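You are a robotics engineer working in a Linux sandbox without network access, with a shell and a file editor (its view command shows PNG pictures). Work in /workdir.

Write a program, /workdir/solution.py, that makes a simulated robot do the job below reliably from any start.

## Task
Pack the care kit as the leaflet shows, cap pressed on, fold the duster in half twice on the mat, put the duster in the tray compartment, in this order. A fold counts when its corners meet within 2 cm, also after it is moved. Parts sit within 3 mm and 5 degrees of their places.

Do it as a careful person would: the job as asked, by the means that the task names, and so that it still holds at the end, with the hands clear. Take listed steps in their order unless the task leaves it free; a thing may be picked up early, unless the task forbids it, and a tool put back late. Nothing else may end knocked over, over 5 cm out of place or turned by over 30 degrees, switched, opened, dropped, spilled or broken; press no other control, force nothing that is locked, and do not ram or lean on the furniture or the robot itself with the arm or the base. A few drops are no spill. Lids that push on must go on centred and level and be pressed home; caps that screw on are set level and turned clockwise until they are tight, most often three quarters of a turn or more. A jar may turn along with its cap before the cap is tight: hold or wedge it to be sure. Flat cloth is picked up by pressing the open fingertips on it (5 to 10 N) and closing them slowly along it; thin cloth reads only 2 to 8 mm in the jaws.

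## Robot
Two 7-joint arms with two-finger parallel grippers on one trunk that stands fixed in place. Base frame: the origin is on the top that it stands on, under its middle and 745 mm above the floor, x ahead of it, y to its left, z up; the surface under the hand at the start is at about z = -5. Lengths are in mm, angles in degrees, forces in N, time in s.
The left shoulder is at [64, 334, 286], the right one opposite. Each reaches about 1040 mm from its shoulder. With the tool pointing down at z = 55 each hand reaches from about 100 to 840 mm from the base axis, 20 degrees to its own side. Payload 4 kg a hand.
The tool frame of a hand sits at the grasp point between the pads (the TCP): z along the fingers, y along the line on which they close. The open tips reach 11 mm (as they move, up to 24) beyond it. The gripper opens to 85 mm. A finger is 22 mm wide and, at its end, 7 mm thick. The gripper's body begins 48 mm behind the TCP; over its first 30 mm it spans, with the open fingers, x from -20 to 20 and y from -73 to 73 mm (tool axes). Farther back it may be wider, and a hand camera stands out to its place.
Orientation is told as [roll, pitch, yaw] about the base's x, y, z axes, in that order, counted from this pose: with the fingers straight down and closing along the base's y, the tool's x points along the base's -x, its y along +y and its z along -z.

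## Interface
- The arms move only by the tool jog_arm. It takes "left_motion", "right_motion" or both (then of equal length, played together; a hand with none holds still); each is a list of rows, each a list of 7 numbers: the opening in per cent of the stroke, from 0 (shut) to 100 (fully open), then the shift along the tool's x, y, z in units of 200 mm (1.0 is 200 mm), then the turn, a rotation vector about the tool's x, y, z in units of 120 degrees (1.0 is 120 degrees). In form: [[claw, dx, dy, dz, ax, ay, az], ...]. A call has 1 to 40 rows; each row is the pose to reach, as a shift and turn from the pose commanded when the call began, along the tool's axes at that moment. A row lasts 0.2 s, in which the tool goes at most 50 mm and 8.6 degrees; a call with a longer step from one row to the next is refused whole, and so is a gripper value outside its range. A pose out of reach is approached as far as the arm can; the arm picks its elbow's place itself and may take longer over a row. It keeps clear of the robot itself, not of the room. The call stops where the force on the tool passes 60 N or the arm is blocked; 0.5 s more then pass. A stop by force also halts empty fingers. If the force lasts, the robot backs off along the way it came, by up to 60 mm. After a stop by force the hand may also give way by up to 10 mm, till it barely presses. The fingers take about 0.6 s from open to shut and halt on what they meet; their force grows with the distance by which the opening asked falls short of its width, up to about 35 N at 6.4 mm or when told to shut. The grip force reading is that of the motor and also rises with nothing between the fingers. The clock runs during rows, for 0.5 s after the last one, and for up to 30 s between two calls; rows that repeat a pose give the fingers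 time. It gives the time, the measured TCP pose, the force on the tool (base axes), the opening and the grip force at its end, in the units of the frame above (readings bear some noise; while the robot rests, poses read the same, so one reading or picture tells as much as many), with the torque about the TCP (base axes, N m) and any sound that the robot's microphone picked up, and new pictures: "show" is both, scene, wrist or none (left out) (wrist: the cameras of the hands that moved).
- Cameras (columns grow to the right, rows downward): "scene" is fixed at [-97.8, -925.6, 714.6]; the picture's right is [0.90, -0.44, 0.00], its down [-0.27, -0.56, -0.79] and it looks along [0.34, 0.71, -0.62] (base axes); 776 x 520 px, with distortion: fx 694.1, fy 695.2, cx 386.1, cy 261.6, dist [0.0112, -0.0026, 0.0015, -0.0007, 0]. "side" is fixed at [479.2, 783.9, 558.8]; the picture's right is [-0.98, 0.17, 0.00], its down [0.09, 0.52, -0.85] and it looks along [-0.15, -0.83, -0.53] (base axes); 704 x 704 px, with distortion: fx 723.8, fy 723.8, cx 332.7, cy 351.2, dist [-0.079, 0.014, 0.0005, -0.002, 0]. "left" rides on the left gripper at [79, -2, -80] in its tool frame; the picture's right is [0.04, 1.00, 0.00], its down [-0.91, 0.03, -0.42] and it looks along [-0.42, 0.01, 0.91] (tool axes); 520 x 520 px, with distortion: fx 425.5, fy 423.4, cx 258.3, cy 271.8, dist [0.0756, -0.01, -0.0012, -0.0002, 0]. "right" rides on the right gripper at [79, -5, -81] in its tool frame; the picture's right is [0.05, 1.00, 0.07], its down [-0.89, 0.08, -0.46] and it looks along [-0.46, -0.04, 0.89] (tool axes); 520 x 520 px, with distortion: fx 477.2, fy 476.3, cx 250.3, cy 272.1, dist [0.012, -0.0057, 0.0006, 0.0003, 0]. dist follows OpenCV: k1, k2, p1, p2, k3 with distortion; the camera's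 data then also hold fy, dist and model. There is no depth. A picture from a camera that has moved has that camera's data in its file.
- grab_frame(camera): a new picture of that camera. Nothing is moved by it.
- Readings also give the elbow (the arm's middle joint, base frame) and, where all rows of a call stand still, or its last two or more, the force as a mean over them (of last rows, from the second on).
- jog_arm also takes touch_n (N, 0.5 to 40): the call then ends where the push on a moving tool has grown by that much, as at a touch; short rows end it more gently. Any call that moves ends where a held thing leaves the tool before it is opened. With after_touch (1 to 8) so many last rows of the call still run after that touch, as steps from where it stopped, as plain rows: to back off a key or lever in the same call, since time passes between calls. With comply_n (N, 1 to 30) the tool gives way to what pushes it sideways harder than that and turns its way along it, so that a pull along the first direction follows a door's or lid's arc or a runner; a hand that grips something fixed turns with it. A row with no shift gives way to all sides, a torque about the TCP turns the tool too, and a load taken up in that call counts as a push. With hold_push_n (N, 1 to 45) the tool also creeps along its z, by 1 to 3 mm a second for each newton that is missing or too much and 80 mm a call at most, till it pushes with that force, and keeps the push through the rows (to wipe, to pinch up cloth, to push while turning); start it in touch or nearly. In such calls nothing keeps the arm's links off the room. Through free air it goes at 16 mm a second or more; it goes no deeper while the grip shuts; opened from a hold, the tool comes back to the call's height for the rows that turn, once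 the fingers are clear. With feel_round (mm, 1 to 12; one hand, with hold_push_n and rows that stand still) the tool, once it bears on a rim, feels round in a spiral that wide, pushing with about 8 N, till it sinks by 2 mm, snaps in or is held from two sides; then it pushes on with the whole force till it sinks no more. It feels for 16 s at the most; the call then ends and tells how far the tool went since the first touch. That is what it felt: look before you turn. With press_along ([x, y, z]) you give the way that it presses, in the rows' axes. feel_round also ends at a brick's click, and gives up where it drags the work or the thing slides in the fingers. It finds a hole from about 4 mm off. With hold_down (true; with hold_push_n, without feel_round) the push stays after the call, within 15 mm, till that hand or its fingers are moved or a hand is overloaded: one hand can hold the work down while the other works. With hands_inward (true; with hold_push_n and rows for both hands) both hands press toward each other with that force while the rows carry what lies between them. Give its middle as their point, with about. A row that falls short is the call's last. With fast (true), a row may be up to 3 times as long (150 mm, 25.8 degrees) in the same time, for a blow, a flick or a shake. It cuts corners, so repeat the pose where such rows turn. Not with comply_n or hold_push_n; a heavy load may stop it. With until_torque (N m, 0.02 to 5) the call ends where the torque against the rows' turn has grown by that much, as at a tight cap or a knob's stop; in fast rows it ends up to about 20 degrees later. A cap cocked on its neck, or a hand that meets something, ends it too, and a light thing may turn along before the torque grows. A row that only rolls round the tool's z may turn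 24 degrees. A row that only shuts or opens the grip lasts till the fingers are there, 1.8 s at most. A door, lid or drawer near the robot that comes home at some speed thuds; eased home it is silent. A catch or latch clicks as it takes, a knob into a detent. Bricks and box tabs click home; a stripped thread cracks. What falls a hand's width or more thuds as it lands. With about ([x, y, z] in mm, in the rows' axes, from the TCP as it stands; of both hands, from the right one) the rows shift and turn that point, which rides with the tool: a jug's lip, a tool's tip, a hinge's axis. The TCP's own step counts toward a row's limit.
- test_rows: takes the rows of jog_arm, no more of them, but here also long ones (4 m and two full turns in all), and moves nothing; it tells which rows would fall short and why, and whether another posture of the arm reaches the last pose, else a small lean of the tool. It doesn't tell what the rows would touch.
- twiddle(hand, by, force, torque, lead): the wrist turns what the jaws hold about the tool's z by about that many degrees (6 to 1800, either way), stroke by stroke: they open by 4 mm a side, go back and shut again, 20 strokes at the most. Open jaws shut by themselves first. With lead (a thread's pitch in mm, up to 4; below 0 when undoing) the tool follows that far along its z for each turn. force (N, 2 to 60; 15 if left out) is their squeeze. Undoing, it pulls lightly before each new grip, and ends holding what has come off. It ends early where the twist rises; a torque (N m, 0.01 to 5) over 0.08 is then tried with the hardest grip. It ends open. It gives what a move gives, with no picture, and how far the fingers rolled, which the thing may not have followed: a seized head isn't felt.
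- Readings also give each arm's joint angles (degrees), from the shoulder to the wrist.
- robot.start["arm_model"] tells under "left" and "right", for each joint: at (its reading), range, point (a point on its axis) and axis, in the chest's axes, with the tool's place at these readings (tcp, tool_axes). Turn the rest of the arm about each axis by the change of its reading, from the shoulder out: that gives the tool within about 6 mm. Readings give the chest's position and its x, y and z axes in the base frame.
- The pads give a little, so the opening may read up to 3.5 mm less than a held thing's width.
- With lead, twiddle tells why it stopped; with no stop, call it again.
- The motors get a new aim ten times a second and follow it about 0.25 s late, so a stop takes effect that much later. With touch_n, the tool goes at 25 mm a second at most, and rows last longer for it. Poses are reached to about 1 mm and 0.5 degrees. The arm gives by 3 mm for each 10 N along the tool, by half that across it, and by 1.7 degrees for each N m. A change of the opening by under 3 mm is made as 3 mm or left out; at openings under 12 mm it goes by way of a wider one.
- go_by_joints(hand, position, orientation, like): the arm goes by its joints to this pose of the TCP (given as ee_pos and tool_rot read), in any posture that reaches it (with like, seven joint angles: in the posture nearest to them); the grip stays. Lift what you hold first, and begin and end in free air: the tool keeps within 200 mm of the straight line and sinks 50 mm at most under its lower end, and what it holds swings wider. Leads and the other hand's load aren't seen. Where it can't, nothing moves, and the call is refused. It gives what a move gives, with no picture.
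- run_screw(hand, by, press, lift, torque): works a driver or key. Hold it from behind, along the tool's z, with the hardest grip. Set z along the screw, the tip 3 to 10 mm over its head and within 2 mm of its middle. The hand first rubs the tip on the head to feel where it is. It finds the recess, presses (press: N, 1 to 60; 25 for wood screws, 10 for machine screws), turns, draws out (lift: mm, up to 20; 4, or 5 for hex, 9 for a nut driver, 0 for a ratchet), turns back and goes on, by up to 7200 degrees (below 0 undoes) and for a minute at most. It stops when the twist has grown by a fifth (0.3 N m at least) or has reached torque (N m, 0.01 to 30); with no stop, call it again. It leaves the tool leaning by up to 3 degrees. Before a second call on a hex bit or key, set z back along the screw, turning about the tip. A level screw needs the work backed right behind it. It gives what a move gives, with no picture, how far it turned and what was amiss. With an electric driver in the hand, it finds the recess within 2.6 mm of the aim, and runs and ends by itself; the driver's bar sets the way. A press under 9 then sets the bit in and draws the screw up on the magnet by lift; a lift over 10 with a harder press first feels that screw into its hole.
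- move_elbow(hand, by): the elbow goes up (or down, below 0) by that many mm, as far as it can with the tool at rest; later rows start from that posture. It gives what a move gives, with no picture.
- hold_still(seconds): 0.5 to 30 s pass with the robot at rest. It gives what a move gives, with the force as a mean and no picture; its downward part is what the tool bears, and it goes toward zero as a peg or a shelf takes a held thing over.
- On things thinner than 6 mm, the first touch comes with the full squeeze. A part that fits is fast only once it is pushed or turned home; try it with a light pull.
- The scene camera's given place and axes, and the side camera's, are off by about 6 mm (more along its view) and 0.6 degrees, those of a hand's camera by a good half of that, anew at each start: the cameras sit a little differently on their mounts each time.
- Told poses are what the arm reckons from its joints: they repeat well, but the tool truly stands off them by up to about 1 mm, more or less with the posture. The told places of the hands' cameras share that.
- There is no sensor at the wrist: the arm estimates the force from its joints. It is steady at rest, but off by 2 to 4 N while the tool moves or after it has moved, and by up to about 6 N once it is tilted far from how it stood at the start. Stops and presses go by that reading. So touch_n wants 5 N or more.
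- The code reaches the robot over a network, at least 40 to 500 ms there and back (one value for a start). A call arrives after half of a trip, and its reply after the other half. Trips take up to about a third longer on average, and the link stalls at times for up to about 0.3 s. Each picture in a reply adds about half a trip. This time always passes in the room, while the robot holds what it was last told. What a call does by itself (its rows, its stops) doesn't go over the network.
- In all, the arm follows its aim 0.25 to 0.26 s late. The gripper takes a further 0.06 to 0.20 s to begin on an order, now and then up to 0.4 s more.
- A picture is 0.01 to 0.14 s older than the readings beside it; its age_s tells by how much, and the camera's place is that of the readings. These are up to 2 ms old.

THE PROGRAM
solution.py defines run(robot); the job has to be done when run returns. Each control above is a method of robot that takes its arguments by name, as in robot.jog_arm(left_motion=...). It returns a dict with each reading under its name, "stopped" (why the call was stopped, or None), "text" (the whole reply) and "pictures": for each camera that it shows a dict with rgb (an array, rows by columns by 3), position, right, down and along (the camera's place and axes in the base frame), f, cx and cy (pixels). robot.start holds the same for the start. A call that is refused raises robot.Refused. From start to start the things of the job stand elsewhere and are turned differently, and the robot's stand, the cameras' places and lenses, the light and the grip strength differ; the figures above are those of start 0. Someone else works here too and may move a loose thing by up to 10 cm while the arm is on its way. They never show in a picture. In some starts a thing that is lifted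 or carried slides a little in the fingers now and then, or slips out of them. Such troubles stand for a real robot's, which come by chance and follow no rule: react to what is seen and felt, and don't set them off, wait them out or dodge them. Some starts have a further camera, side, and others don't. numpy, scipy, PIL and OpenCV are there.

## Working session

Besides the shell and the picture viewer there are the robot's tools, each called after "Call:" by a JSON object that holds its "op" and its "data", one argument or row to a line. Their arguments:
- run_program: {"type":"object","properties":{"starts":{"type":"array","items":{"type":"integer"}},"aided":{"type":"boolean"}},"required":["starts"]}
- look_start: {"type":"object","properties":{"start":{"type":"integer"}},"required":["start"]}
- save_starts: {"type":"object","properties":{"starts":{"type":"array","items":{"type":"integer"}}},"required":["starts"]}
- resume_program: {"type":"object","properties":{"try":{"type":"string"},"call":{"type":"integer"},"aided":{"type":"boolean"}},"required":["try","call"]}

Start 0 reads:
t: 0.0
left_ee_pos: [374.8, 30.0, 280.0]
left_tool_rot: [0.0, 0.0, 0.0]
left_force: [0.0, 0.0, 0.0]
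left_torque: [0.0, 0.0, 0.0]
left_finger_gap: 85.2
left_finger_force: 0.1
left_joint angles: [43.4, 18.7, -0.1, 88.8, 0.0, 72.5, 136.6]
left_elbow: [162.0, 241.1, 684.0]
right_ee_pos: [399.5, -443.3, 330.8]
right_tool_rot: [-0.1, -0.1, 0.0]
right_force: [0.0, 0.0, 0.0]
right_torque: [0.0, 0.0, 0.0]
right_finger_gap: 85.2
right_finger_force: 0.1
right_joint angles: [32.2, 9.2, 60.1, 96.3, -8.1, 79.0, -150.8]
right_elbow: [126.0, -297.9, 700.0]
chest position: [0.0, 0.2, 286.0]
chest axes: [[1.0, 0.0, 0.0], [0.0, 1.0, 0.0], [0.0, 0.0, 1.0]]
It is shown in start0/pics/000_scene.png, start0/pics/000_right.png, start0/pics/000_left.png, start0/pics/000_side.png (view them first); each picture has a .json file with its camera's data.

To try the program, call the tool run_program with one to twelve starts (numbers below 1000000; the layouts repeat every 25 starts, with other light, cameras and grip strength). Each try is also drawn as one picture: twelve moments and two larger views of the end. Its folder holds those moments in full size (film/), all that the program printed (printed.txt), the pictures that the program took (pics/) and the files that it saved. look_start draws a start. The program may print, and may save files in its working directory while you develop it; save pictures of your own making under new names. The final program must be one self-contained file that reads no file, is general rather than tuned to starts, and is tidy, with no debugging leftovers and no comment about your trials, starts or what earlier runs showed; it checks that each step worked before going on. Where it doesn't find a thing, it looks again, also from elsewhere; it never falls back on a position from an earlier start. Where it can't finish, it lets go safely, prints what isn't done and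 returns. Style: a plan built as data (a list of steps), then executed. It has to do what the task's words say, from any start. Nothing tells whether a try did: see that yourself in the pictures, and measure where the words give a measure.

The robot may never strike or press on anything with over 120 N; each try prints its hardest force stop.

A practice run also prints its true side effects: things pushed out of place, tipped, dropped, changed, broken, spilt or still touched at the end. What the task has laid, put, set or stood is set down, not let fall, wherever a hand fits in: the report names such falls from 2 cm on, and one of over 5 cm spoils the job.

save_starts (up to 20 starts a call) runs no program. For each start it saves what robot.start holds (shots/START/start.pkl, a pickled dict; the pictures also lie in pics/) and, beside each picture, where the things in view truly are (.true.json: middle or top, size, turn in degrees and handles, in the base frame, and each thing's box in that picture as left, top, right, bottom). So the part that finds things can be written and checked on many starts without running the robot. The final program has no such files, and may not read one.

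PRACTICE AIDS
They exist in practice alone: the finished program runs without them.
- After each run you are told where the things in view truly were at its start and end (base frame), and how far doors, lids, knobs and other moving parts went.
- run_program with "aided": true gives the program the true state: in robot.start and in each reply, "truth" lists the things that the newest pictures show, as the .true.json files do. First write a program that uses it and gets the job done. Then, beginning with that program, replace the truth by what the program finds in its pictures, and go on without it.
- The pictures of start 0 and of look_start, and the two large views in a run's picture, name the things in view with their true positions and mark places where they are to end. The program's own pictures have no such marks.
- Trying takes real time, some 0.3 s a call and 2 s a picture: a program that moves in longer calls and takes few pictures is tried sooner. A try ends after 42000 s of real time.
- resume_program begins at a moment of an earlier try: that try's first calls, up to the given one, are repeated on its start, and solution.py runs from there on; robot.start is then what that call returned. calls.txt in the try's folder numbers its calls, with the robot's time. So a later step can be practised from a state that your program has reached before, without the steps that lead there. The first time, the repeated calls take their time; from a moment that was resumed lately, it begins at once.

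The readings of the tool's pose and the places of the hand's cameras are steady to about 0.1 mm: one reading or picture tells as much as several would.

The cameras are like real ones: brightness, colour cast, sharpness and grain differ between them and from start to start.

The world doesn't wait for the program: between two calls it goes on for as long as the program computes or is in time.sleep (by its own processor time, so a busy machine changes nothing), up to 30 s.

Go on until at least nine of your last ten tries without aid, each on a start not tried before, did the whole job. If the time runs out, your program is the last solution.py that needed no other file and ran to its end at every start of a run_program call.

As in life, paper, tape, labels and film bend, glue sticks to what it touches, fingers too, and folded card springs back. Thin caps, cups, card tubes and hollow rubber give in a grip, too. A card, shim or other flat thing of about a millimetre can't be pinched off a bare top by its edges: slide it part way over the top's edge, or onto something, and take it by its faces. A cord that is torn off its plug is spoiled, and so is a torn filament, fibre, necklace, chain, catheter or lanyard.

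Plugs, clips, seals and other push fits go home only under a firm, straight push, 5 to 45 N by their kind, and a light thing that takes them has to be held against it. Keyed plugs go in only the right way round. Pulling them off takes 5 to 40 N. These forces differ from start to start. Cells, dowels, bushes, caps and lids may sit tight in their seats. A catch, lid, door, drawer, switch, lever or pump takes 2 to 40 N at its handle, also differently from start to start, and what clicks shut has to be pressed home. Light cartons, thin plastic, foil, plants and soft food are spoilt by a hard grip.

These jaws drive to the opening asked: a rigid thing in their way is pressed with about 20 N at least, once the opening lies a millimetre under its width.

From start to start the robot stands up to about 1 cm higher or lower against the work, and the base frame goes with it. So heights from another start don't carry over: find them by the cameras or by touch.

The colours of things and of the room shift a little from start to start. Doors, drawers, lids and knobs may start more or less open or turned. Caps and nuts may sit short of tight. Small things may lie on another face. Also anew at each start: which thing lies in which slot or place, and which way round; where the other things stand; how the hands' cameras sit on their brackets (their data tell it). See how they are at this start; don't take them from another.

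```bash
cd /workdir; ls -laR . | head -50; cat start0/pics/*.json; nproc; free -g; python3 -V
```

```text
.:
total 16
drwxr-xr-x  4 agent agent 4096 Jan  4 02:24 .
drwxr-xr-x 22 root  root  4096 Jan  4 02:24 ..
drwxr-xr-x  2 agent agent 4096 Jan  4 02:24 pics
drwxr-xr-x  3 agent agent 4096 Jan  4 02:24 start0

./pics:
total 8
drwxr-xr-x 2 agent agent 4096 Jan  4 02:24 .
drwxr-xr-x 4 agent agent 4096 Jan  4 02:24 ..

./start0:
total 12
drwxr-xr-x 3 agent agent 4096 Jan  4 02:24 .
drwxr-xr-x 4 agent agent 4096 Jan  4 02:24 ..
drwxr-xr-x 2 agent agent 4096 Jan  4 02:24 pics

./start0/pics:
total 1844
drwxr-xr-x 2 agent agent   4096 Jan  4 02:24 .
drwxr-xr-x 3 agent agent   4096 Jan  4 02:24 ..
-rw-r--r-- 1 agent agent    270 Jan  1  1970 000_left.json
-rw-r--r-- 1 agent agent 375716 Jan  1  1970 000_left.png
-rw-r--r-- 1 agent agent    275 Jan  1  1970 000_right.json
-rw-r--r-- 1 agent agent 314913 Jan  1  1970 000_right.png
-rw-r--r-- 1 agent agent    273 Jan  1  1970 000_scene.json
-rw-r--r-- 1 agent agent 501942 Jan  1  1970 000_scene.png
-rw-r--r-- 1 agent agent    270 Jan  1  1970 000_side.json
-rw-r--r-- 1 agent agent 666076 Jan  1  1970 000_side.png
{"position": [296.1, 28.6, 358.8], "right": [-0.035, 0.9994, -0.0045], "down": [0.9069, 0.0337, 0.42], "along": [0.4199, 0.0106, -0.9075], "f": 425.5, "cx": 258.3, "cy": 271.8, "fy": 423.4, "dist": [0.0756, -0.01, -0.0012, -0.0002, 0], "model": "radial", "age_s": 0.027}{"position": [318.7, -448.6, 411.8], "right": [-0.0512, 0.9959, -0.0743], "down": [0.8858, 0.0796, 0.4571], "along": [0.4612, -0.0424, -0.8863], "f": 477.2, "cx": 250.3, "cy": 272.1, "fy": 476.3, "dist": [0.012, -0.0057, 0.0006, 0.0003, 0], "model": "radial", "age_s": 0.037}{"position": [-97.8, -925.6, 714.6], "right": [0.8989, -0.4382, 0.0], "down": [-0.2715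, -0.5568, -0.785], "along": [0.344, 0.7056, -0.6195], "f": 694.1, "cx": 386.1, "cy": 261.6, "fy": 695.2, "dist": [0.0112, -0.0026, 0.0015, -0.0007, 0], "model": "radial", "age_s": 0.098}{"position": [479.2, 783.9, 558.8], "right": [-0.985, 0.1724, 0.0], "down": [0.0915, 0.5227, -0.8476], "along": [-0.1462, -0.8349, -0.5306], "f": 723.8, "cx": 332.7, "cy": 351.2, "fy": 723.8, "dist": [-0.079, 0.014, 0.0005, -0.002, 0], "model": "radial", "age_s": 0.046}2
               total        used        free      shared  buff/cache   available
Mem:               3           0           3           0           0           3
Swap:              0           0           0
Python 3.13.15
```

View /workdir/start0/pics/000_scene.png

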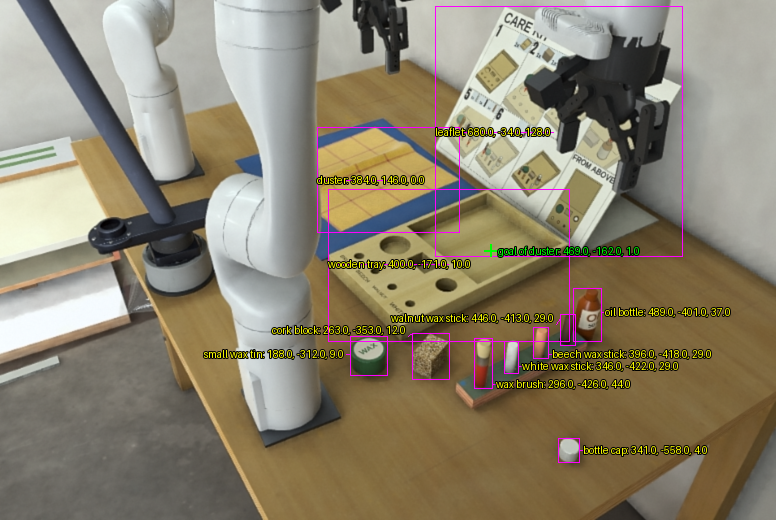

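View /workdir/start0/pics/000_right.png

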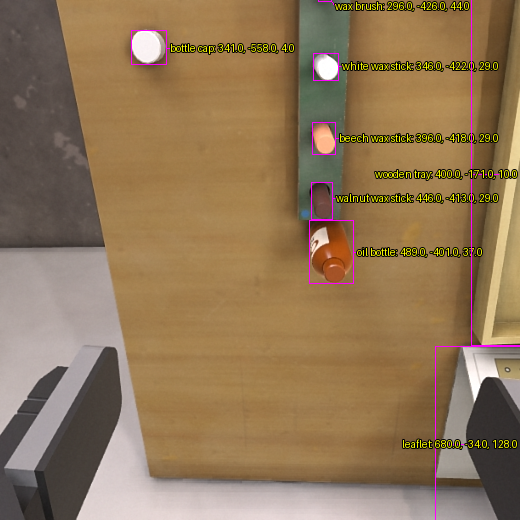

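View /workdir/start0/pics/000_left.png

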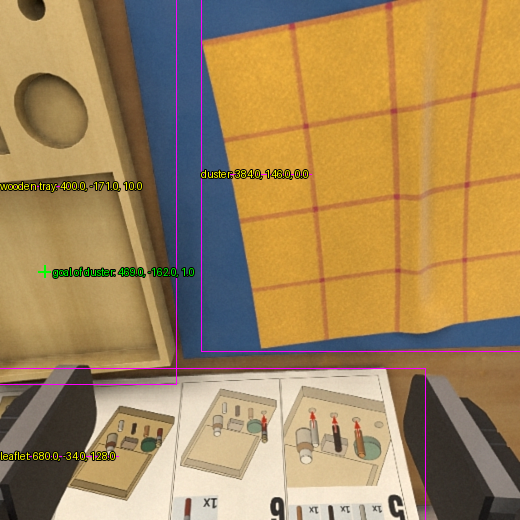

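View /workdir/start0/pics/000_side.png

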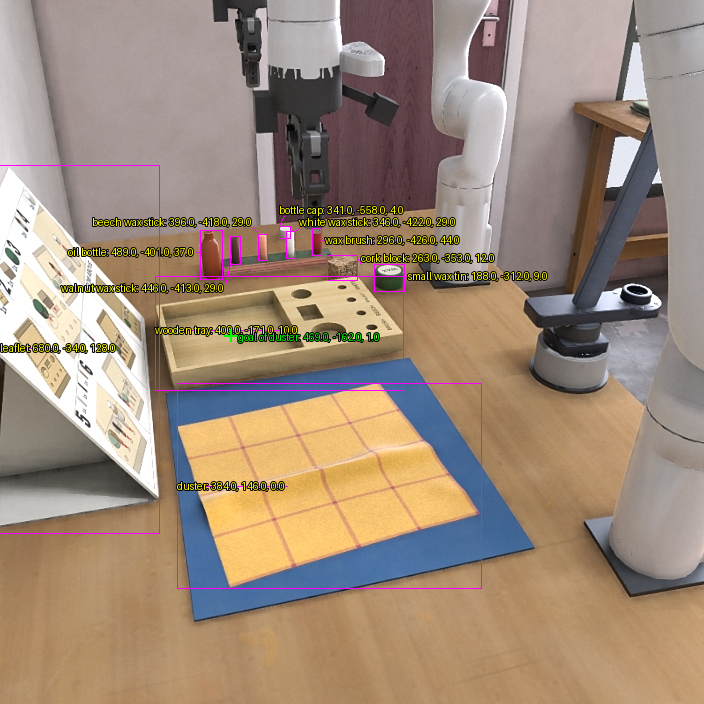

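Call:
{"op": "save_starts", "data": {
  "starts": [0,1,2,3,4,5,6,7,8,9,10,11,12]
}}

```text
shots/0: start.pkl, pics/000_scene.true.json, pics/000_right.true.json, pics/000_left.true.json, pics/000_side.true.json
shots/1: start.pkl, pics/000_scene.true.json, pics/000_right.true.json, pics/000_left.true.json, pics/000_side.true.json
shots/2: start.pkl, pics/000_scene.true.json, pics/000_right.true.json, pics/000_left.true.json, pics/000_side.true.json
shots/3: start.pkl, pics/000_scene.true.json, pics/000_right.true.json, pics/000_left.true.json, pics/000_side.true.json
shots/4: start.pkl, pics/000_scene.true.json, pics/000_right.true.json, pics/000_left.true.json, pics/000_side.true.json
shots/5: start.pkl, pics/000_scene.true.json, pics/000_right.true.json, pics/000_left.true.json, pics/000_side.true.json
shots/6: start.pkl, pics/000_scene.true.json, pics/000_right.true.json, pics/000_left.true.json, pics/000_side.true.json
shots/7: start.pkl, pics/000_scene.true.json, pics/000_right.true.json, pics/000_left.true.json, pics/000_side.true.json
shots/8: start.pkl, pics/000_scene.true.json, pics/000_right.true.json, pics/000_left.true.json, pics/000_side.true.json
shots/9: start.pkl, pics/000_scene.true.json, pics/000_right.true.json, pics/000_left.true.json, pics/000_side.true.json
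shots/10: start.pkl, pics/000_scene.true.json, pics/000_right.true.json, pics/000_left.true.json, pics/000_side.true.json
shots/11: start.pkl, pics/000_scene.true.json, pics/000_right.true.json, pics/000_left.true.json, pics/000_side.true.json
shots/12: start.pkl, pics/000_scene.true.json, pics/000_right.true.json, pics/000_left.true.json, pics/000_side.true.json
```

Call:
{"op": "save_starts", "data": {
  "starts": [13,14,15,16,17,18,19,20,21,22,23,24,25,26]
}}

```text
shots/13: start.pkl, pics/000_scene.true.json, pics/000_right.true.json, pics/000_left.true.json, pics/000_side.true.json
shots/14: start.pkl, pics/000_scene.true.json, pics/000_right.true.json, pics/000_left.true.json, pics/000_side.true.json
shots/15: start.pkl, pics/000_scene.true.json, pics/000_right.true.json, pics/000_left.true.json, pics/000_side.true.json
shots/16: start.pkl, pics/000_scene.true.json, pics/000_right.true.json, pics/000_left.true.json, pics/000_side.true.json
shots/17: start.pkl, pics/000_scene.true.json, pics/000_right.true.json, pics/000_left.true.json, pics/000_side.true.json
shots/18: start.pkl, pics/000_scene.true.json, pics/000_right.true.json, pics/000_left.true.json, pics/000_side.true.json
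shots/19: start.pkl, pics/000_scene.true.json, pics/000_right.true.json, pics/000_left.true.json, pics/000_side.true.json
shots/20: start.pkl, pics/000_scene.true.json, pics/000_right.true.json, pics/000_left.true.json, pics/000_side.true.json
shots/21: start.pkl, pics/000_scene.true.json, pics/000_right.true.json, pics/000_left.true.json, pics/000_side.true.json
shots/22: start.pkl, pics/000_scene.true.json, pics/000_right.true.json, pics/000_left.true.json, pics/000_side.true.json
shots/23: start.pkl, pics/000_scene.true.json, pics/000_right.true.json, pics/000_left.true.json, pics/000_side.true.json
shots/24: start.pkl, pics/000_scene.true.json, pics/000_right.true.json, pics/000_left.true.json, pics/000_side.true.json
shots/25: start.pkl, pics/000_scene.true.json, pics/000_right.true.json, pics/000_left.true.json, pics/000_side.true.json
shots/26: start.pkl, pics/000_scene.true.json, pics/000_right.true.json, pics/000_left.true.json, pics/000_side.true.json
```

```bash
cd /workdir; ls -R shots/0 shots/1; cat shots/0/pics/000_scene.true.json; echo; python3 -c "
import pickle
s=pickle.load(open('shots/0/start.pkl','rb'))
for k,v in s.items():
    if k=='pictures':
        for c,p in v.items(): print(c,{a:(b if a!='rgb' else b.shape) for a,b in p.items()})
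    else: print(k,repr(v))
"; pip list 2>/dev/null
```

```text
shots/0:
pics
start.pkl

shots/0/pics:
000_left.json
000_left.png
000_left.true.json
000_right.json
000_right.png
000_right.true.json
000_scene.json
000_scene.png
000_scene.true.json
000_side.json
000_side.png
000_side.true.json

shots/1:
pics
start.pkl

shots/1/pics:
000_left.json
000_left.png
000_left.true.json
000_right.json
000_right.png
000_right.true.json
000_scene.json
000_scene.png
000_scene.true.json
000_side.json
000_side.png
000_side.true.json
{"time_s": 0.0, "things": [{"name": "small wax tin", "centre": [188.0, -312.0, 9.0], "size": [50.0, 50.0, 28.0], "yaw": 12.0, "tilt": 0, "foot_top_z": [-5.0, 23.0], "box": [350, 336, 387, 375]}, {"name": "cork block", "centre": [263.0, -353.0, 12.0], "size": [45.0, 30.0, 34.0], "yaw": -151.0, "tilt": 0, "foot_top_z": [-5.0, 29.0], "box": [412, 333, 449, 379]}, {"name": "oil bottle", "centre": [489.0, -401.0, 37.0], "size": [32.0, 32.0, 84.0], "yaw": 14.0, "tilt": 0, "foot_top_z": [-5.0, 79.0], "box": [573, 288, 601, 341]}, {"name": "wax brush", "centre": [296.0, -426.0, 44.0], "size": [19.0, 19.0, 90.0], "yaw": -85.0, "tilt": 0, "foot_top_z": [-1.0, 89.0], "box": [474, 338, 492, 388]}, {"name": "beech wax stick", "centre": [396.0, -418.0, 29.0], "size": [14.0, 14.0, 60.0], "yaw": -85.0, "tilt": 0, "foot_top_z": [-1.0, 59.0], "box": [533, 327, 548, 358]}, {"name": "walnut wax stick", "centre": [446.0, -413.0, 29.0], "size": [14.0, 14.0, 60.0], "yaw": -85.0, "tilt": 0, "foot_top_z": [-1.0, 59.0], "box": [560, 314, 575, 345]}, {"name": "white wax stick", "centre": [346.0, -422.0, 29.0], "size": [14.0, 14.0, 60.0], "yaw": -85.0, "tilt": 0, "foot_top_z": [-1.0, 59.0], "box": [504, 341, 518, 373]}, {"name": "bottle cap", "centre": [341.0, -558.0, 4.0], "size": [23.0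, 23.0, 17.0], "yaw": 50.0, "tilt": 0, "foot_top_z": [-5.0, 12.0], "box": [558, 438, 579, 462]}, {"name": "duster", "centre": [384.0, 146.0, 0.0], "corners": [[495.0, 305.0, -1.0], [222.0, 251.0, -1.0], [274.0, -15.0, -1.0], [547.0, 39.0, -1.0]], "top_z": 12.0, "own_corners": [[222.0, 251.0, -1.0], [274.0, -15.0, -1.0], [547.0, 39.0, -1.0], [495.0, 305.0, -1.0]], "lies_open": 0.99, "box": [317, 127, 459, 232]}, {"name": "mat", "top": [373.0, 133.0, -2.0], "size": [380.0, 350.0], "yaw": -85.0}, {"name": "tray compartment", "top": [469.0, -162.0, 1.0], "size": [182.0, 178.0], "yaw": -82.0}, {"name": "wooden tray", "centre": [400.0, -171.0, 10.0], "size": [200.0, 336.0, 30.0], "yaw": -82.0, "tilt": 0, "foot_top_z": [-5.0, 25.0], "box": [328, 189, 569, 341]}, {"name": "leaflet", "centre": [680.0, -34.0, 128.0], "size": [420.0, 193.0, 265.0], "yaw": -85.0, "tilt": 0, "foot_top_z": [-5.0, 261.0], "box": [435, 6, 682, 256]}]}
stopped None
text 't: 0.0\nleft_ee_pos: [374.8, 30.0, 280.0]\nleft_tool_rot: [0.0, 0.0, 0.0]\nleft_force: [0.0, 0.0, 0.0]\nleft_torque: [0.0, 0.0, 0.0]\nleft_finger_gap: 85.2\nleft_finger_force: 0.1\nleft_joint angles: [43.4, 18.7, -0.1, 88.8, 0.0, 72.5, 136.6]\nleft_elbow: [162.0, 241.1, 684.0]\nright_ee_pos: [399.5, -443.3, 330.8]\nright_tool_rot: [-0.1, -0.1, 0.0]\nright_force: [0.0, 0.0, 0.0]\nright_torque: [0.0, 0.0, 0.0]\nright_finger_gap: 85.2\nright_finger_force: 0.1\nright_joint angles: [32.2, 9.2, 60.1, 96.3, -8.1, 79.0, -150.8]\nright_elbow: [126.0, -297.9, 700.0]\nchest position: [0.0, 0.2, 286.0]\nchest axes: [[1.0, 0.0, 0.0], [0.0, 1.0, 0.0], [0.0, 0.0, 1.0]]'
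t 0.0
left_ee_pos [374.8, 30.0, 280.0]
left_tool_rot [0.0, 0.0, 0.0]
left_force [0.0, 0.0, 0.0]
left_torque [0.0, 0.0, 0.0]
left_finger_gap 85.2
left_finger_force 0.1
left_joint angles [43.4, 18.7, -0.1, 88.8, 0.0, 72.5, 136.6]
left_elbow [162.0, 241.1, 684.0]
right_ee_pos [399.5, -443.3, 330.8]
right_tool_rot [-0.1, -0.1, 0.0]
right_force [0.0, 0.0, 0.0]
right_torque [0.0, 0.0, 0.0]
right_finger_gap 85.2
right_finger_force 0.1
right_joint angles [32.2, 9.2, 60.1, 96.3, -8.1, 79.0, -150.8]
right_elbow [126.0, -297.9, 700.0]
chest position [0.0, 0.2, 286.0]
chest axes [[1.0, 0.0, 0.0], [0.0, 1.0, 0.0], [0.0, 0.0, 1.0]]
scene {'position': array([ -97.8, -925.6,  714.6]), 'right': array([ 0.8989, -0.4382,  0.    ]), 'down': array([-0.2715, -0.5568, -0.785 ]), 'along': array([ 0.344 ,  0.7056, -0.6195]), 'f': 694.1, 'cx': 386.1, 'cy': 261.6, 'fy': 695.2, 'dist': array([ 0.0112, -0.0026,  0.0015, -0.0007,  0.    ]), 'model': 'radial', 'age_s': 0.098, 'rgb': (520, 776, 3)}
right {'position': array([ 318.7, -448.6,  411.8]), 'right': array([-0.0512,  0.9959, -0.0743]), 'down': array([0.8858, 0.0796, 0.4571]), 'along': array([ 0.4612, -0.0424, -0.8863]), 'f': 477.2, 'cx': 250.3, 'cy': 272.1, 'fy': 476.3, 'dist': array([ 0.012 , -0.0057,  0.0006,  0.0003,  0.    ]), 'model': 'radial', 'age_s': 0.037, 'rgb': (520, 520, 3)}
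left {'position': array([296.1,  28.6, 358.8]), 'right': array([-0.035 ,  0.9994, -0.0045]), 'down': array([0.9069, 0.0337, 0.42  ]), 'along': array([ 0.4199,  0.0106, -0.9075]), 'f': 425.5, 'cx': 258.3, 'cy': 271.8, 'fy': 423.4, 'dist': array([ 0.0756, -0.01  , -0.0012, -0.0002,  0.    ]), 'model': 'radial', 'age_s': 0.027, 'rgb': (520, 520, 3)}
side {'position': array([479.2, 783.9, 558.8]), 'right': array([-0.985 ,  0.1724,  0.    ]), 'down': array([ 0.0915,  0.5227, -0.8476]), 'along': array([-0.1462, -0.8349, -0.5306]), 'f': 723.8, 'cx': 332.7, 'cy': 351.2, 'fy': 723.8, 'dist': array([-0.079 ,  0.014 ,  0.0005, -0.002 ,  0.    ]), 'model': 'radial', 'age_s': 0.046, 'rgb': (704, 704, 3)}
arm_model {'left': {'at': [43.4, 18.73, -0.05, 88.8, 0.03, 72.48, 136.57], 'range': [[-175.0, 175.0], [-126.0, 126.0], [-175.0, 175.0], [2.0, 145.0], [-175.0, 175.0], [-117.0, 117.0], [-175.0, 175.0]], 'point': [[60.0, 330.0, -128.3], [63.7, 333.9, 0.0], [117.2, 292.1, 199.3], [161.9, 241.1, 398.5], [301.8, 99.8, 335.7], [375.0, 30.2, 303.8], [374.9, 30.1, 136.4]], 'axis': [[0.0, 0.0, -1.0], [0.687, 0.7266, 0.0], [0.2334, -0.2207, 0.947], [0.6876, 0.7261, -0.0003], [0.6923, -0.6558, -0.3012], [0.6877, 0.726, 0.0002], [0.0, 0.0002, -1.0]], 'slides': [False, False, False, False, False, False, False], 'tcp': [374.9, 30.1, -5.7], 'tool_axes': [[-1.0, 0.0004, 0.0], [0.0004, 1.0, 0.0002], [0.0, 0.0002, -1.0]]}, 'right': {'at': [32.21, 9.24, 60.14, 96.34, -8.13, 79.01, -150.83], 'range': [[-175.0, 175.0], [-126.0, 126.0], [-175.0, 175.0], [2.0, 145.0], [-175.0, 175.0], [-117.0, 117.0], [-175.0, 175.0]], 'point': [[60.0, -330.0, -128.3], [62.9, -334.5, 0.0], [94.8, -321.9, 207.7], [126.3, -298.3, 414.5], [308.0, -392.5, 374.3], [399.0, -443.0, 354.3], [399.4, -443.1, 186.9]], 'axis': [[0.0,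 0.0, 1.0], [-0.533, 0.8461, 0.0], [-0.1358, -0.0856, -0.987], [0.4589, 0.8775, -0.1392], [-0.8577, 0.4784, 0.1884], [0.4871, 0.8733, -0.0004], [-0.0018, 0.0014, 1.0]], 'slides': [False, False, False, False, False, False, False], 'tcp': [399.6, -443.3, 44.8], 'tool_axes': [[-1.0, -0.0003, -0.0018], [-0.0003, 1.0, -0.0014], [0.0018, -0.0014, -1.0]]}}
```

```bash
cd /workdir; python3 -c "
import json,glob,pickle
for s in range(27):
    T={}
    for f in glob.glob(f'shots/{s}/pics/*.true.json'):
        for t in json.load(open(f))['things']: T[t['name']]=t
    st=pickle.load(open(f'shots/{s}/start.pkl','rb'))
    print('==',s,list(st['pictures']),st['left_ee_pos'],st['left_tool_rot'],st['right_ee_pos'],st['right_tool_rot'])
    for n,t in sorted(T.items()):
        print('  ',n,t.get('centre',t.get('top')),t.get('size',t.get('corners')),t.get('yaw'),t.get('tilt'),t.get('foot_top_z',t.get('top_z')))
" > truth_all.txt; head -150 truth_all.txt; python3 -c "import cv2,scipy,numpy;print(cv2.__version__,scipy.__version__,numpy.__version__)"
```

```text
== 0 ['scene', 'right', 'left', 'side'] [374.8, 30.0, 280.0] [0.0, 0.0, 0.0] [399.5, -443.3, 330.8] [-0.1, -0.1, 0.0]
   beech wax stick [396.0, -418.0, 29.0] [14.0, 14.0, 60.0] -85.0 0 [-1.0, 59.0]
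   bottle cap [341.0, -558.0, 4.0] [23.0, 23.0, 17.0] 50.0 0 [-5.0, 12.0]
   cork block [263.0, -353.0, 12.0] [45.0, 30.0, 34.0] -151.0 0 [-5.0, 29.0]
   duster [384.0, 146.0, 0.0] [[495.0, 305.0, -1.0], [222.0, 251.0, -1.0], [274.0, -15.0, -1.0], [547.0, 39.0, -1.0]] None None 12.0
   leaflet [680.0, -34.0, 128.0] [420.0, 193.0, 265.0] -85.0 0 [-5.0, 261.0]
   mat [373.0, 133.0, -2.0] [380.0, 350.0] -85.0 None None
   oil bottle [489.0, -401.0, 37.0] [32.0, 32.0, 84.0] 14.0 0 [-5.0, 79.0]
   small wax tin [188.0, -312.0, 9.0] [50.0, 50.0, 28.0] 12.0 0 [-5.0, 23.0]
   tray compartment [469.0, -162.0, 1.0] [182.0, 178.0] -82.0 None None
   walnut wax stick [446.0, -413.0, 29.0] [14.0, 14.0, 60.0] -85.0 0 [-1.0, 59.0]
   wax brush [296.0, -426.0, 44.0] [19.0, 19.0, 90.0] -85.0 0 [-1.0, 89.0]
   white wax stick [346.0, -422.0, 29.0] [14.0, 14.0, 60.0] -85.0 0 [-1.0, 59.0]
   wooden tray [400.0, -171.0, 10.0] [200.0, 336.0, 30.0] -82.0 0 [-5.0, 25.0]
== 1 ['scene', 'right', 'left', 'side'] [538.6, 70.7, 301.4] [0.0, 0.0, 0.0] [416.9, -347.7, 300.1] [0.0, 0.0, 0.0]
   beech wax stick [391.0, -367.0, 33.0] [14.0, 14.0, 60.0] -92.0 0 [3.0, 63.0]
   bottle cap [134.0, -371.0, 8.0] [23.0, 23.0, 17.0] -102.0 0 [-1.0, 16.0]
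   cork block [204.0, -286.0, 16.0] [45.0, 30.0, 34.0] -180.0 0 [-1.0, 33.0]
   duster [373.0, 199.0, 3.0] [[506.0, 340.0, 3.0], [229.0, 327.0, 3.0], [240.0, 57.0, 3.0], [518.0, 69.0, 3.0]] None None 15.0
   leaflet [667.0, -22.0, 132.0] [420.0, 193.0, 265.0] -92.0 0 [-1.0, 264.0]
   mat [386.0, 184.0, 2.0] [380.0, 350.0] -92.0 None None
   oil bottle [379.0, -287.0, 41.0] [32.0, 32.0, 84.0] -136.0 0 [-1.0, 83.0]
   small wax tin [361.0, -411.0, 13.0] [50.0, 50.0, 28.0] 154.0 0 [-1.0, 27.0]
   tray compartment [447.0, -146.0, 5.0] [182.0, 178.0] -93.0 None None
   walnut wax stick [341.0, -365.0, 33.0] [14.0, 14.0, 60.0] -92.0 0 [3.0, 63.0]
   wax brush [241.0, -361.0, 48.0] [19.0, 19.0, 90.0] -92.0 0 [3.0, 93.0]
   white wax stick [291.0, -363.0, 33.0] [14.0, 14.0, 60.0] -92.0 0 [3.0, 63.0]
   wooden tray [377.0, -143.0, 14.0] [200.0, 336.0, 30.0] -93.0 0 [-1.0, 29.0]
== 2 ['scene', 'right', 'left', 'side'] [376.1, 18.1, 260.6] [0.0, 0.0, 0.1] [477.3, -472.1, 266.6] [0.0, -0.1, 0.0]
   beech wax stick [349.0, -345.0, 29.0] [14.0, 14.0, 60.0] -90.0 0 [-1.0, 59.0]
   bottle cap [255.0, -433.0, 4.0] [23.0, 23.0, 17.0] -122.0 0 [-5.0, 12.0]
   cork block [473.0, -327.0, 12.0] [45.0, 30.0, 34.0] -104.0 0 [-5.0, 29.0]
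   duster [385.0, 226.0, 0.0] [[514.0, 371.0, -1.0], [237.0, 350.0, -1.0], [257.0, 80.0, -1.0], [534.0, 101.0, -1.0]] None None 12.0
   leaflet [660.0, 20.0, 128.0] [420.0, 193.0, 265.0] -91.0 0 [-5.0, 261.0]
   mat [374.0, 205.0, -2.0] [380.0, 350.0] -90.0 None None
   oil bottle [171.0, -362.0, 37.0] [32.0, 32.0, 84.0] 139.0 0 [-5.0, 79.0]
   small wax tin [345.0, -414.0, 9.0] [50.0, 50.0, 28.0] 54.0 0 [-5.0, 23.0]
   tray compartment [446.0, -110.0, 1.0] [182.0, 178.0] -92.0 None None
   walnut wax stick [249.0, -345.0, 29.0] [14.0, 14.0, 60.0] -90.0 0 [-1.0, 59.0]
   wax brush [299.0, -345.0, 44.0] [19.0, 19.0, 90.0] -90.0 0 [-1.0, 89.0]
   white wax stick [399.0, -345.0, 29.0] [14.0, 14.0, 60.0] -90.0 0 [-1.0, 59.0]
   wooden tray [376.0, -107.0, 10.0] [200.0, 336.0, 30.0] -92.0 0 [-5.0, 25.0]
== 3 ['scene', 'right', 'left', 'side'] [541.8, 44.7, 314.6] [0.0, 0.0, 0.0] [459.9, -427.7, 306.8] [0.1, -0.1, 0.1]
   beech wax stick [274.0, -377.0, 31.0] [14.0, 14.0, 60.0] -83.0 0 [1.0, 61.0]
   bottle cap [156.0, -240.0, 6.0] [23.0, 23.0, 17.0] 165.0 0 [-3.0, 14.0]
   cork block [536.0, -396.0, 14.0] [45.0, 30.0, 34.0] 16.0 0 [-3.0, 31.0]
   duster [333.0, 204.0, 1.0] [[424.0, 375.0, 1.0], [160.0, 289.0, 1.0], [243.0, 32.0, 1.0], [507.0, 117.0, 1.0]] None None 13.0
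   leaflet [649.0, 14.0, 130.0] [420.0, 193.0, 265.0] -83.0 0 [-3.0, 262.0]
   mat [334.0, 184.0, 0.0] [380.0, 350.0] -83.0 None None
   oil bottle [305.0, -275.0, 39.0] [32.0, 32.0, 84.0] -171.0 0 [-3.0, 81.0]
   small wax tin [231.0, -447.0, 11.0] [50.0, 50.0, 28.0] 121.0 0 [-3.0, 25.0]
   tray compartment [448.0, -114.0, 3.0] [182.0, 178.0] -80.0 None None
   walnut wax stick [373.0, -366.0, 31.0] [14.0, 14.0, 60.0] -83.0 0 [1.0, 61.0]
   wax brush [423.0, -360.0, 46.0] [19.0, 19.0, 90.0] -83.0 0 [1.0, 91.0]
   white wax stick [323.0, -371.0, 31.0] [14.0, 14.0, 60.0] -83.0 0 [1.0, 61.0]
   wooden tray [379.0, -126.0, 12.0] [200.0, 336.0, 30.0] -80.0 0 [-3.0, 27.0]
== 4 ['scene', 'right', 'left', 'side'] [375.8, -17.7, 262.6] [0.0, 0.0, 0.0] [388.9, -447.2, 339.5] [0.0, 0.1, 0.1]
   beech wax stick [401.0, -395.0, 25.0] [14.0, 14.0, 60.0] -86.0 0 [-5.0, 55.0]
   bottle cap [361.0, -294.0, -1.0] [23.0, 23.0, 17.0] -158.0 0 [-9.0, 8.0]
   cork block [170.0, -346.0, 8.0] [45.0, 30.0, 34.0] 2.0 0 [-9.0, 25.0]
   duster [326.0, 177.0, -5.0] [[439.0, 334.0, -6.0], [166.0, 286.0, -6.0], [212.0, 20.0, -6.0], [486.0, 67.0, -6.0]] None None 7.0
   leaflet [636.0, -44.0, 123.0] [420.0, 193.0, 265.0] -88.0 0 [-9.0, 256.0]
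   mat [338.0, 152.0, -6.0] [380.0, 350.0] -86.0 None None
   oil bottle [520.0, -362.0, 33.0] [32.0, 32.0, 84.0] 131.0 0 [-9.0, 75.0]
   small wax tin [421.0, -529.0, 5.0] [50.0, 50.0, 28.0] 125.0 0 [-9.0, 19.0]
   tray compartment [425.0, -162.0, -3.0] [182.0, 178.0] -86.0 None None
   walnut wax stick [301.0, -402.0, 25.0] [14.0, 14.0, 60.0] -86.0 0 [-5.0, 55.0]
   wax brush [351.0, -398.0, 40.0] [19.0, 19.0, 90.0] -86.0 0 [-5.0, 85.0]
   white wax stick [251.0, -405.0, 25.0] [14.0, 14.0, 60.0] -86.0 0 [-5.0, 55.0]
   wooden tray [355.0, -167.0, 6.0] [200.0, 336.0, 30.0] -86.0 0 [-9.0, 21.0]
== 5 ['scene', 'right', 'left', 'side'] [434.7, 149.6, 349.0] [0.0, 0.0, 0.0] [488.4, -310.2, 250.0] [0.0, -0.1, 0.1]
   beech wax stick [381.0, -312.0, 32.0] [14.0, 14.0, 60.0] -84.0 0 [2.0, 62.0]
   bottle cap [258.0, -371.0, 6.0] [23.0, 23.0, 17.0] 93.0 0 [-2.0, 15.0]
   cork block [349.0, -372.0, 15.0] [45.0, 30.0, 34.0] -129.0 0 [-2.0, 32.0]
   duster [331.0, 259.0, 2.0] [[429.0, 427.0, 1.0], [161.0, 352.0, 1.0], [233.0, 91.0, 1.0], [501.0, 165.0, 1.0]] None None 14.0
   leaflet [660.0, 66.0, 131.0] [420.0, 193.0, 265.0] -84.0 0 [-2.0, 263.0]
   mat [346.0, 238.0, 1.0] [380.0, 350.0] -84.0 None None
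   oil bottle [574.0, -225.0, 40.0] [32.0, 32.0, 84.0] 164.0 0 [-2.0, 82.0]
   small wax tin [502.0, -208.0, 12.0] [50.0, 50.0, 28.0] 178.0 0 [-2.0, 26.0]
   tray compartment [446.0, -64.0, 4.0] [182.0, 178.0] -81.0 None None
   walnut wax stick [282.0, -322.0, 32.0] [14.0, 14.0, 60.0] -84.0 0 [2.0, 62.0]
   wax brush [331.0, -317.0, 47.0] [19.0, 19.0, 90.0] -84.0 0 [2.0, 92.0]
   white wax stick [431.0, -306.0, 32.0] [14.0, 14.0, 60.0] -84.0 0 [2.0, 62.0]
   wooden tray [377.0, -75.0, 13.0] [200.0, 336.0, 30.0] -81.0 0 [-2.0, 28.0]
== 6 ['scene', 'right', 'left', 'side'] [371.9, -59.1, 247.9] [0.0, 0.0, 0.0] [207.4, -782.4, 241.9] [-0.1, 0.1, 0.1]
   beech wax stick [233.0, -578.0, 27.0] [14.0, 14.0, 60.0] -92.0 0 [-3.0, 57.0]
   bottle cap [562.0, -585.0, 2.0] [23.0, 23.0, 17.0] 167.0 0 [-7.0, 10.0]
   cork block [447.0, -633.0, 10.0] [45.0, 30.0, 34.0] -60.0 0 [-7.0, 27.0]
   duster [356.0, -42.0, -2.0] [[481.0, 106.0, -3.0], [204.0, 78.0, -3.0], [231.0, -191.0, -3.0], [507.0, -164.0, -3.0]] None None 10.0
   leaflet [662.0, -246.0, 126.0] [420.0, 193.0, 265.0] -92.0 0 [-7.0, 259.0]
   mat [375.0, -32.0, -4.0] [380.0, 350.0] -92.0 None None
   oil bottle [256.0, -679.0, 35.0] [32.0, 32.0, 84.0] -60.0 0 [-7.0, 77.0]
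   small wax tin [123.0, -623.0, 7.0] [50.0, 50.0, 28.0] -41.0 0 [-7.0, 21.0]
   tray compartment [432.0, -381.0, -1.0] [182.0, 178.0] -93.0 None None
   walnut wax stick [333.0, -581.0, 27.0] [14.0, 14.0, 60.0] -92.0 0 [-3.0, 57.0]
   wax brush [383.0, -582.0, 42.0] [19.0, 19.0, 90.0] -92.0 0 [-3.0, 87.0]
   white wax stick [283.0, -579.0, 27.0] [14.0, 14.0, 60.0] -92.0 0 [-3.0, 57.0]
   wooden tray [362.0, -378.0, 8.0] [200.0, 336.0, 30.0] -93.0 0 [-7.0, 23.0]
== 7 ['scene', 'right', 'left', 'side'] [371.8, -56.1, 257.6] [0.0, 0.0, 0.0] [445.3, -537.1, 243.5] [-0.1, 0.2, 0.0]
   beech wax stick [265.0, -404.0, 25.0] [14.0, 14.0, 60.0] -84.0 0 [-5.0, 55.0]
   bottle cap [397.0, -294.0, 0.0] [23.0, 23.0, 17.0] 71.0 0 [-9.0, 8.0]
   cork block [141.0, -407.0, 8.0] [45.0, 30.0, 34.0] 171.0 0 [-9.0, 25.0]
   duster [328.0, 136.0, -5.0] [[448.0, 288.0, -5.0], [173.0, 252.0, -5.0], [208.0, -16.0, -5.0], [483.0, 19.0, -5.0]] None None 7.0
   leaflet [645.0, -18.0, 124.0] [420.0, 193.0, 265.0] -84.0 0 [-9.0, 256.0]
   mat [332.0, 156.0, -6.0] [380.0, 350.0] -84.0 None None
   oil bottle [282.0, -328.0, 33.0] [32.0, 32.0, 84.0] 82.0 0 [-9.0, 75.0]
   small wax tin [237.0, -485.0, 5.0] [50.0, 50.0, 28.0] 178.0 0 [-9.0, 19.0]
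   tray compartment [429.0, -149.0, -3.0] [182.0, 178.0] -85.0 None None
   walnut wax stick [414.0, -389.0, 25.0] [14.0, 14.0, 60.0] -84.0 0 [-5.0, 55.0]
   wax brush [314.0, -399.0, 40.0] [19.0, 19.0, 90.0] -84.0 0 [-5.0, 85.0]
   white wax stick [364.0, -394.0, 25.0] [14.0, 14.0, 60.0] -84.0 0 [-5.0, 55.0]
   wooden tray [359.0, -155.0, 6.0] [200.0, 336.0, 30.0] -85.0 0 [-9.0, 21.0]
== 8 ['scene', 'right', 'left', 'side'] [374.9, 26.5, 279.7] [0.0, 0.0, 0.0] [502.4, -332.6, 317.9] [0.1, 0.0, 0.0]
   beech wax stick [364.0, -346.0, 28.0] [14.0, 14.0, 60.0] -86.0 0 [-2.0, 58.0]
   bottle cap [658.0, -276.0, 3.0] [23.0, 23.0, 17.0] -31.0 0 [-6.0, 11.0]
   cork block [124.0, -414.0, 11.0] [45.0, 30.0, 34.0] -153.0 0 [-6.0, 28.0]
   duster [357.0, 227.0, -2.0] [[453.0, 395.0, -2.0], [186.0, 318.0, -2.0], [261.0, 58.0, -2.0], [528.0, 135.0, -2.0]] None None 10.0
   leaflet [659.0, 20.0, 127.0] [420.0, 193.0, 265.0] -86.0 0 [-6.0, 259.0]
   mat [352.0, 205.0, -3.0] [380.0, 350.0] -86.0 None None
   oil bottle [373.0, -249.0, 36.0] [32.0, 32.0, 84.0] -129.0 0 [-6.0, 78.0]
   small wax tin [415.0, -442.0, 8.0] [50.0, 50.0, 28.0] 125.0 0 [-6.0, 22.0]
   tray compartment [445.0, -99.0, 0.0] [182.0, 178.0] -85.0 None None
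   walnut wax stick [265.0, -352.0, 28.0] [14.0, 14.0, 60.0] -86.0 0 [-2.0, 58.0]
   wax brush [315.0, -349.0, 43.0] [19.0, 19.0, 90.0] -86.0 0 [-2.0, 88.0]
   white wax stick [414.0, -342.0, 28.0] [14.0, 14.0, 60.0] -86.0 0 [-2.0, 58.0]
   wooden tray [375.0, -105.0, 9.0] [200.0, 336.0, 30.0] -85.0 0 [-6.0, 24.0]
== 9 ['scene', 'right', 'left', 'side'] [453.2, 78.9, 317.6] [0.0, 0.0, -0.1] [441.7, -316.3, 287.7] [0.1, -0.1, 0.1]
   beech wax stick [337.0, -334.0, 25.0] [14.0, 14.0, 60.0] -83.0 0 [-5.0, 55.0]
   bottle cap [122.0, -196.0, 0.0] [23.0, 23.0, 17.0] -53.0 0 [-9.0, 8.0]
   cork block [506.0, -357.0, 8.0] [45.0, 30.0, 34.0] 81.0 0 [-9.0, 25.0]
   duster [348.0, 238.0, -5.0] [[435.0, 411.0, -5.0], [173.0, 320.0, -5.0], [261.0, 65.0, -5.0], [524.0, 155.0, -5.0]] None None 7.0
   leaflet [663.0, 52.0, 124.0] [420.0, 193.0, 265.0] -83.0 0 [-9.0, 256.0]
   mat [347.0, 221.0, -6.0] [380.0, 350.0] -83.0 None None
   oil bottle [183.0, -347.0, 33.0] [32.0, 32.0, 84.0] -44.0 0 [-9.0, 75.0]
   small wax tin [484.0, -245.0, 5.0] [50.0, 50.0, 28.0] 139.0 0 [-9.0, 19.0]
   tray compartment [458.0, -97.0, -3.0] [182.0, 178.0] -78.0 None None
   walnut wax stick [288.0, -340.0, 25.0] [14.0, 14.0, 60.0] -83.0 0 [-5.0, 55.0]
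   wax brush [437.0, -322.0, 40.0] [19.0, 19.0, 90.0] -83.0 0 [-5.0, 85.0]
   white wax stick [387.0, -328.0, 25.0] [14.0, 14.0, 60.0] -83.0 0 [-5.0, 55.0]
   wooden tray [389.0, -112.0, 6.0] [200.0, 336.0, 30.0] -78.0 0 [-9.0, 21.0]
== 10 ['scene', 'right', 'left', 'side'] [375.2, 22.4, 253.0] [0.1, 0.1, 0.1] [420.9, -412.1, 295.7] [0.1, 0.1, -0.2]
   beech wax stick [276.0, -326.0, 30.0] [14.0, 14.0, 60.0] -92.0 0 [0.0, 60.0]
   bottle cap [571.0, -228.0, 5.0] [23.0, 23.0, 17.0] 144.0 0 [-4.0, 13.0]
   cork block [277.0, -437.0, 13.0] [45.0, 30.0, 34.0] -106.0 0 [-4.0, 30.0]
   duster [355.0, 252.0, 1.0] [[479.0, 400.0, 0.0], [203.0, 372.0, 0.0], [230.0, 103.0, 0.0], [506.0, 130.0, 0.0]] None None 13.0
   leaflet [655.0, 26.0, 129.0] [420.0, 193.0, 265.0] -92.0 0 [-4.0, 262.0]
   mat [369.0, 222.0, -1.0] [380.0, 350.0] -92.0 None None
   oil bottle [94.0, -238.0, 38.0] [32.0, 32.0, 84.0] -163.0 0 [-4.0, 80.0]
   small wax tin [209.0, -405.0, 10.0] [50.0, 50.0, 28.0] 169.0 0 [-4.0, 24.0]
   tray compartment [423.0, -126.0, 2.0] [182.0, 178.0] -95.0 None None
4.12.0 1.16.1 2.3.5
```

```bash
cd /workdir; mkdir -p v; python3 -c "
from PIL import Image,ImageDraw
for k in range(3):
    M=Image.new('RGB',(1950,1320))
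    for i in range(9):
        s=k*9+i
        im=Image.open(f'shots/{s}/pics/000_scene.png');print(s,im.size,Image.open(f'shots/{s}/pics/000_side.png').size,Image.open(f'shots/{s}/pics/000_left.png').size,Image.open(f'shots/{s}/pics/000_right.png').size)
        im.thumbnail((650,440));ImageDraw.Draw(im).text((5,5),str(s),fill='red');M.paste(im,(650*(i%3),440*(i//3)))
    M.save(f'v/scene{k}.png')
"
```

```text
0 (776, 520) (704, 704) (520, 520) (520, 520)
1 (776, 520) (704, 704) (520, 520) (520, 520)
2 (776, 520) (704, 704) (520, 520) (520, 520)
3 (776, 520) (704, 704) (520, 520) (520, 520)
4 (776, 520) (704, 704) (520, 520) (520, 520)
5 (776, 520) (704, 704) (520, 520) (520, 520)
6 (776, 520) (704, 704) (520, 520) (520, 520)
7 (776, 520) (704, 704) (520, 520) (520, 520)
8 (776, 520) (704, 704) (520, 520) (520, 520)
9 (776, 520) (704, 704) (520, 520) (520, 520)
10 (776, 520) (704, 704) (520, 520) (520, 520)
11 (776, 520) (704, 704) (520, 520) (520, 520)
12 (776, 520) (704, 704) (520, 520) (520, 520)
13 (776, 520) (704, 704) (520, 520) (520, 520)
14 (776, 520) (704, 704) (520, 520) (520, 520)
15 (776, 520) (704, 704) (520, 520) (520, 520)
16 (776, 520) (704, 704) (520, 520) (520, 520)
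17 (776, 520) (704, 704) (520, 520) (520, 520)
18 (776, 520) (704, 704) (520, 520) (520, 520)
19 (776, 520) (704, 704) (520, 520) (520, 520)
20 (776, 520) (704, 704) (520, 520) (520, 520)
21 (776, 520) (704, 704) (520, 520) (520, 520)
22 (776, 520) (704, 704) (520, 520) (520, 520)
23 (776, 520) (704, 704) (520, 520) (520, 520)
24 (776, 520) (704, 704) (520, 520) (520, 520)
25 (776, 520) (704, 704) (520, 520) (520, 520)
26 (776, 520) (704, 704) (520, 520) (520, 520)
```

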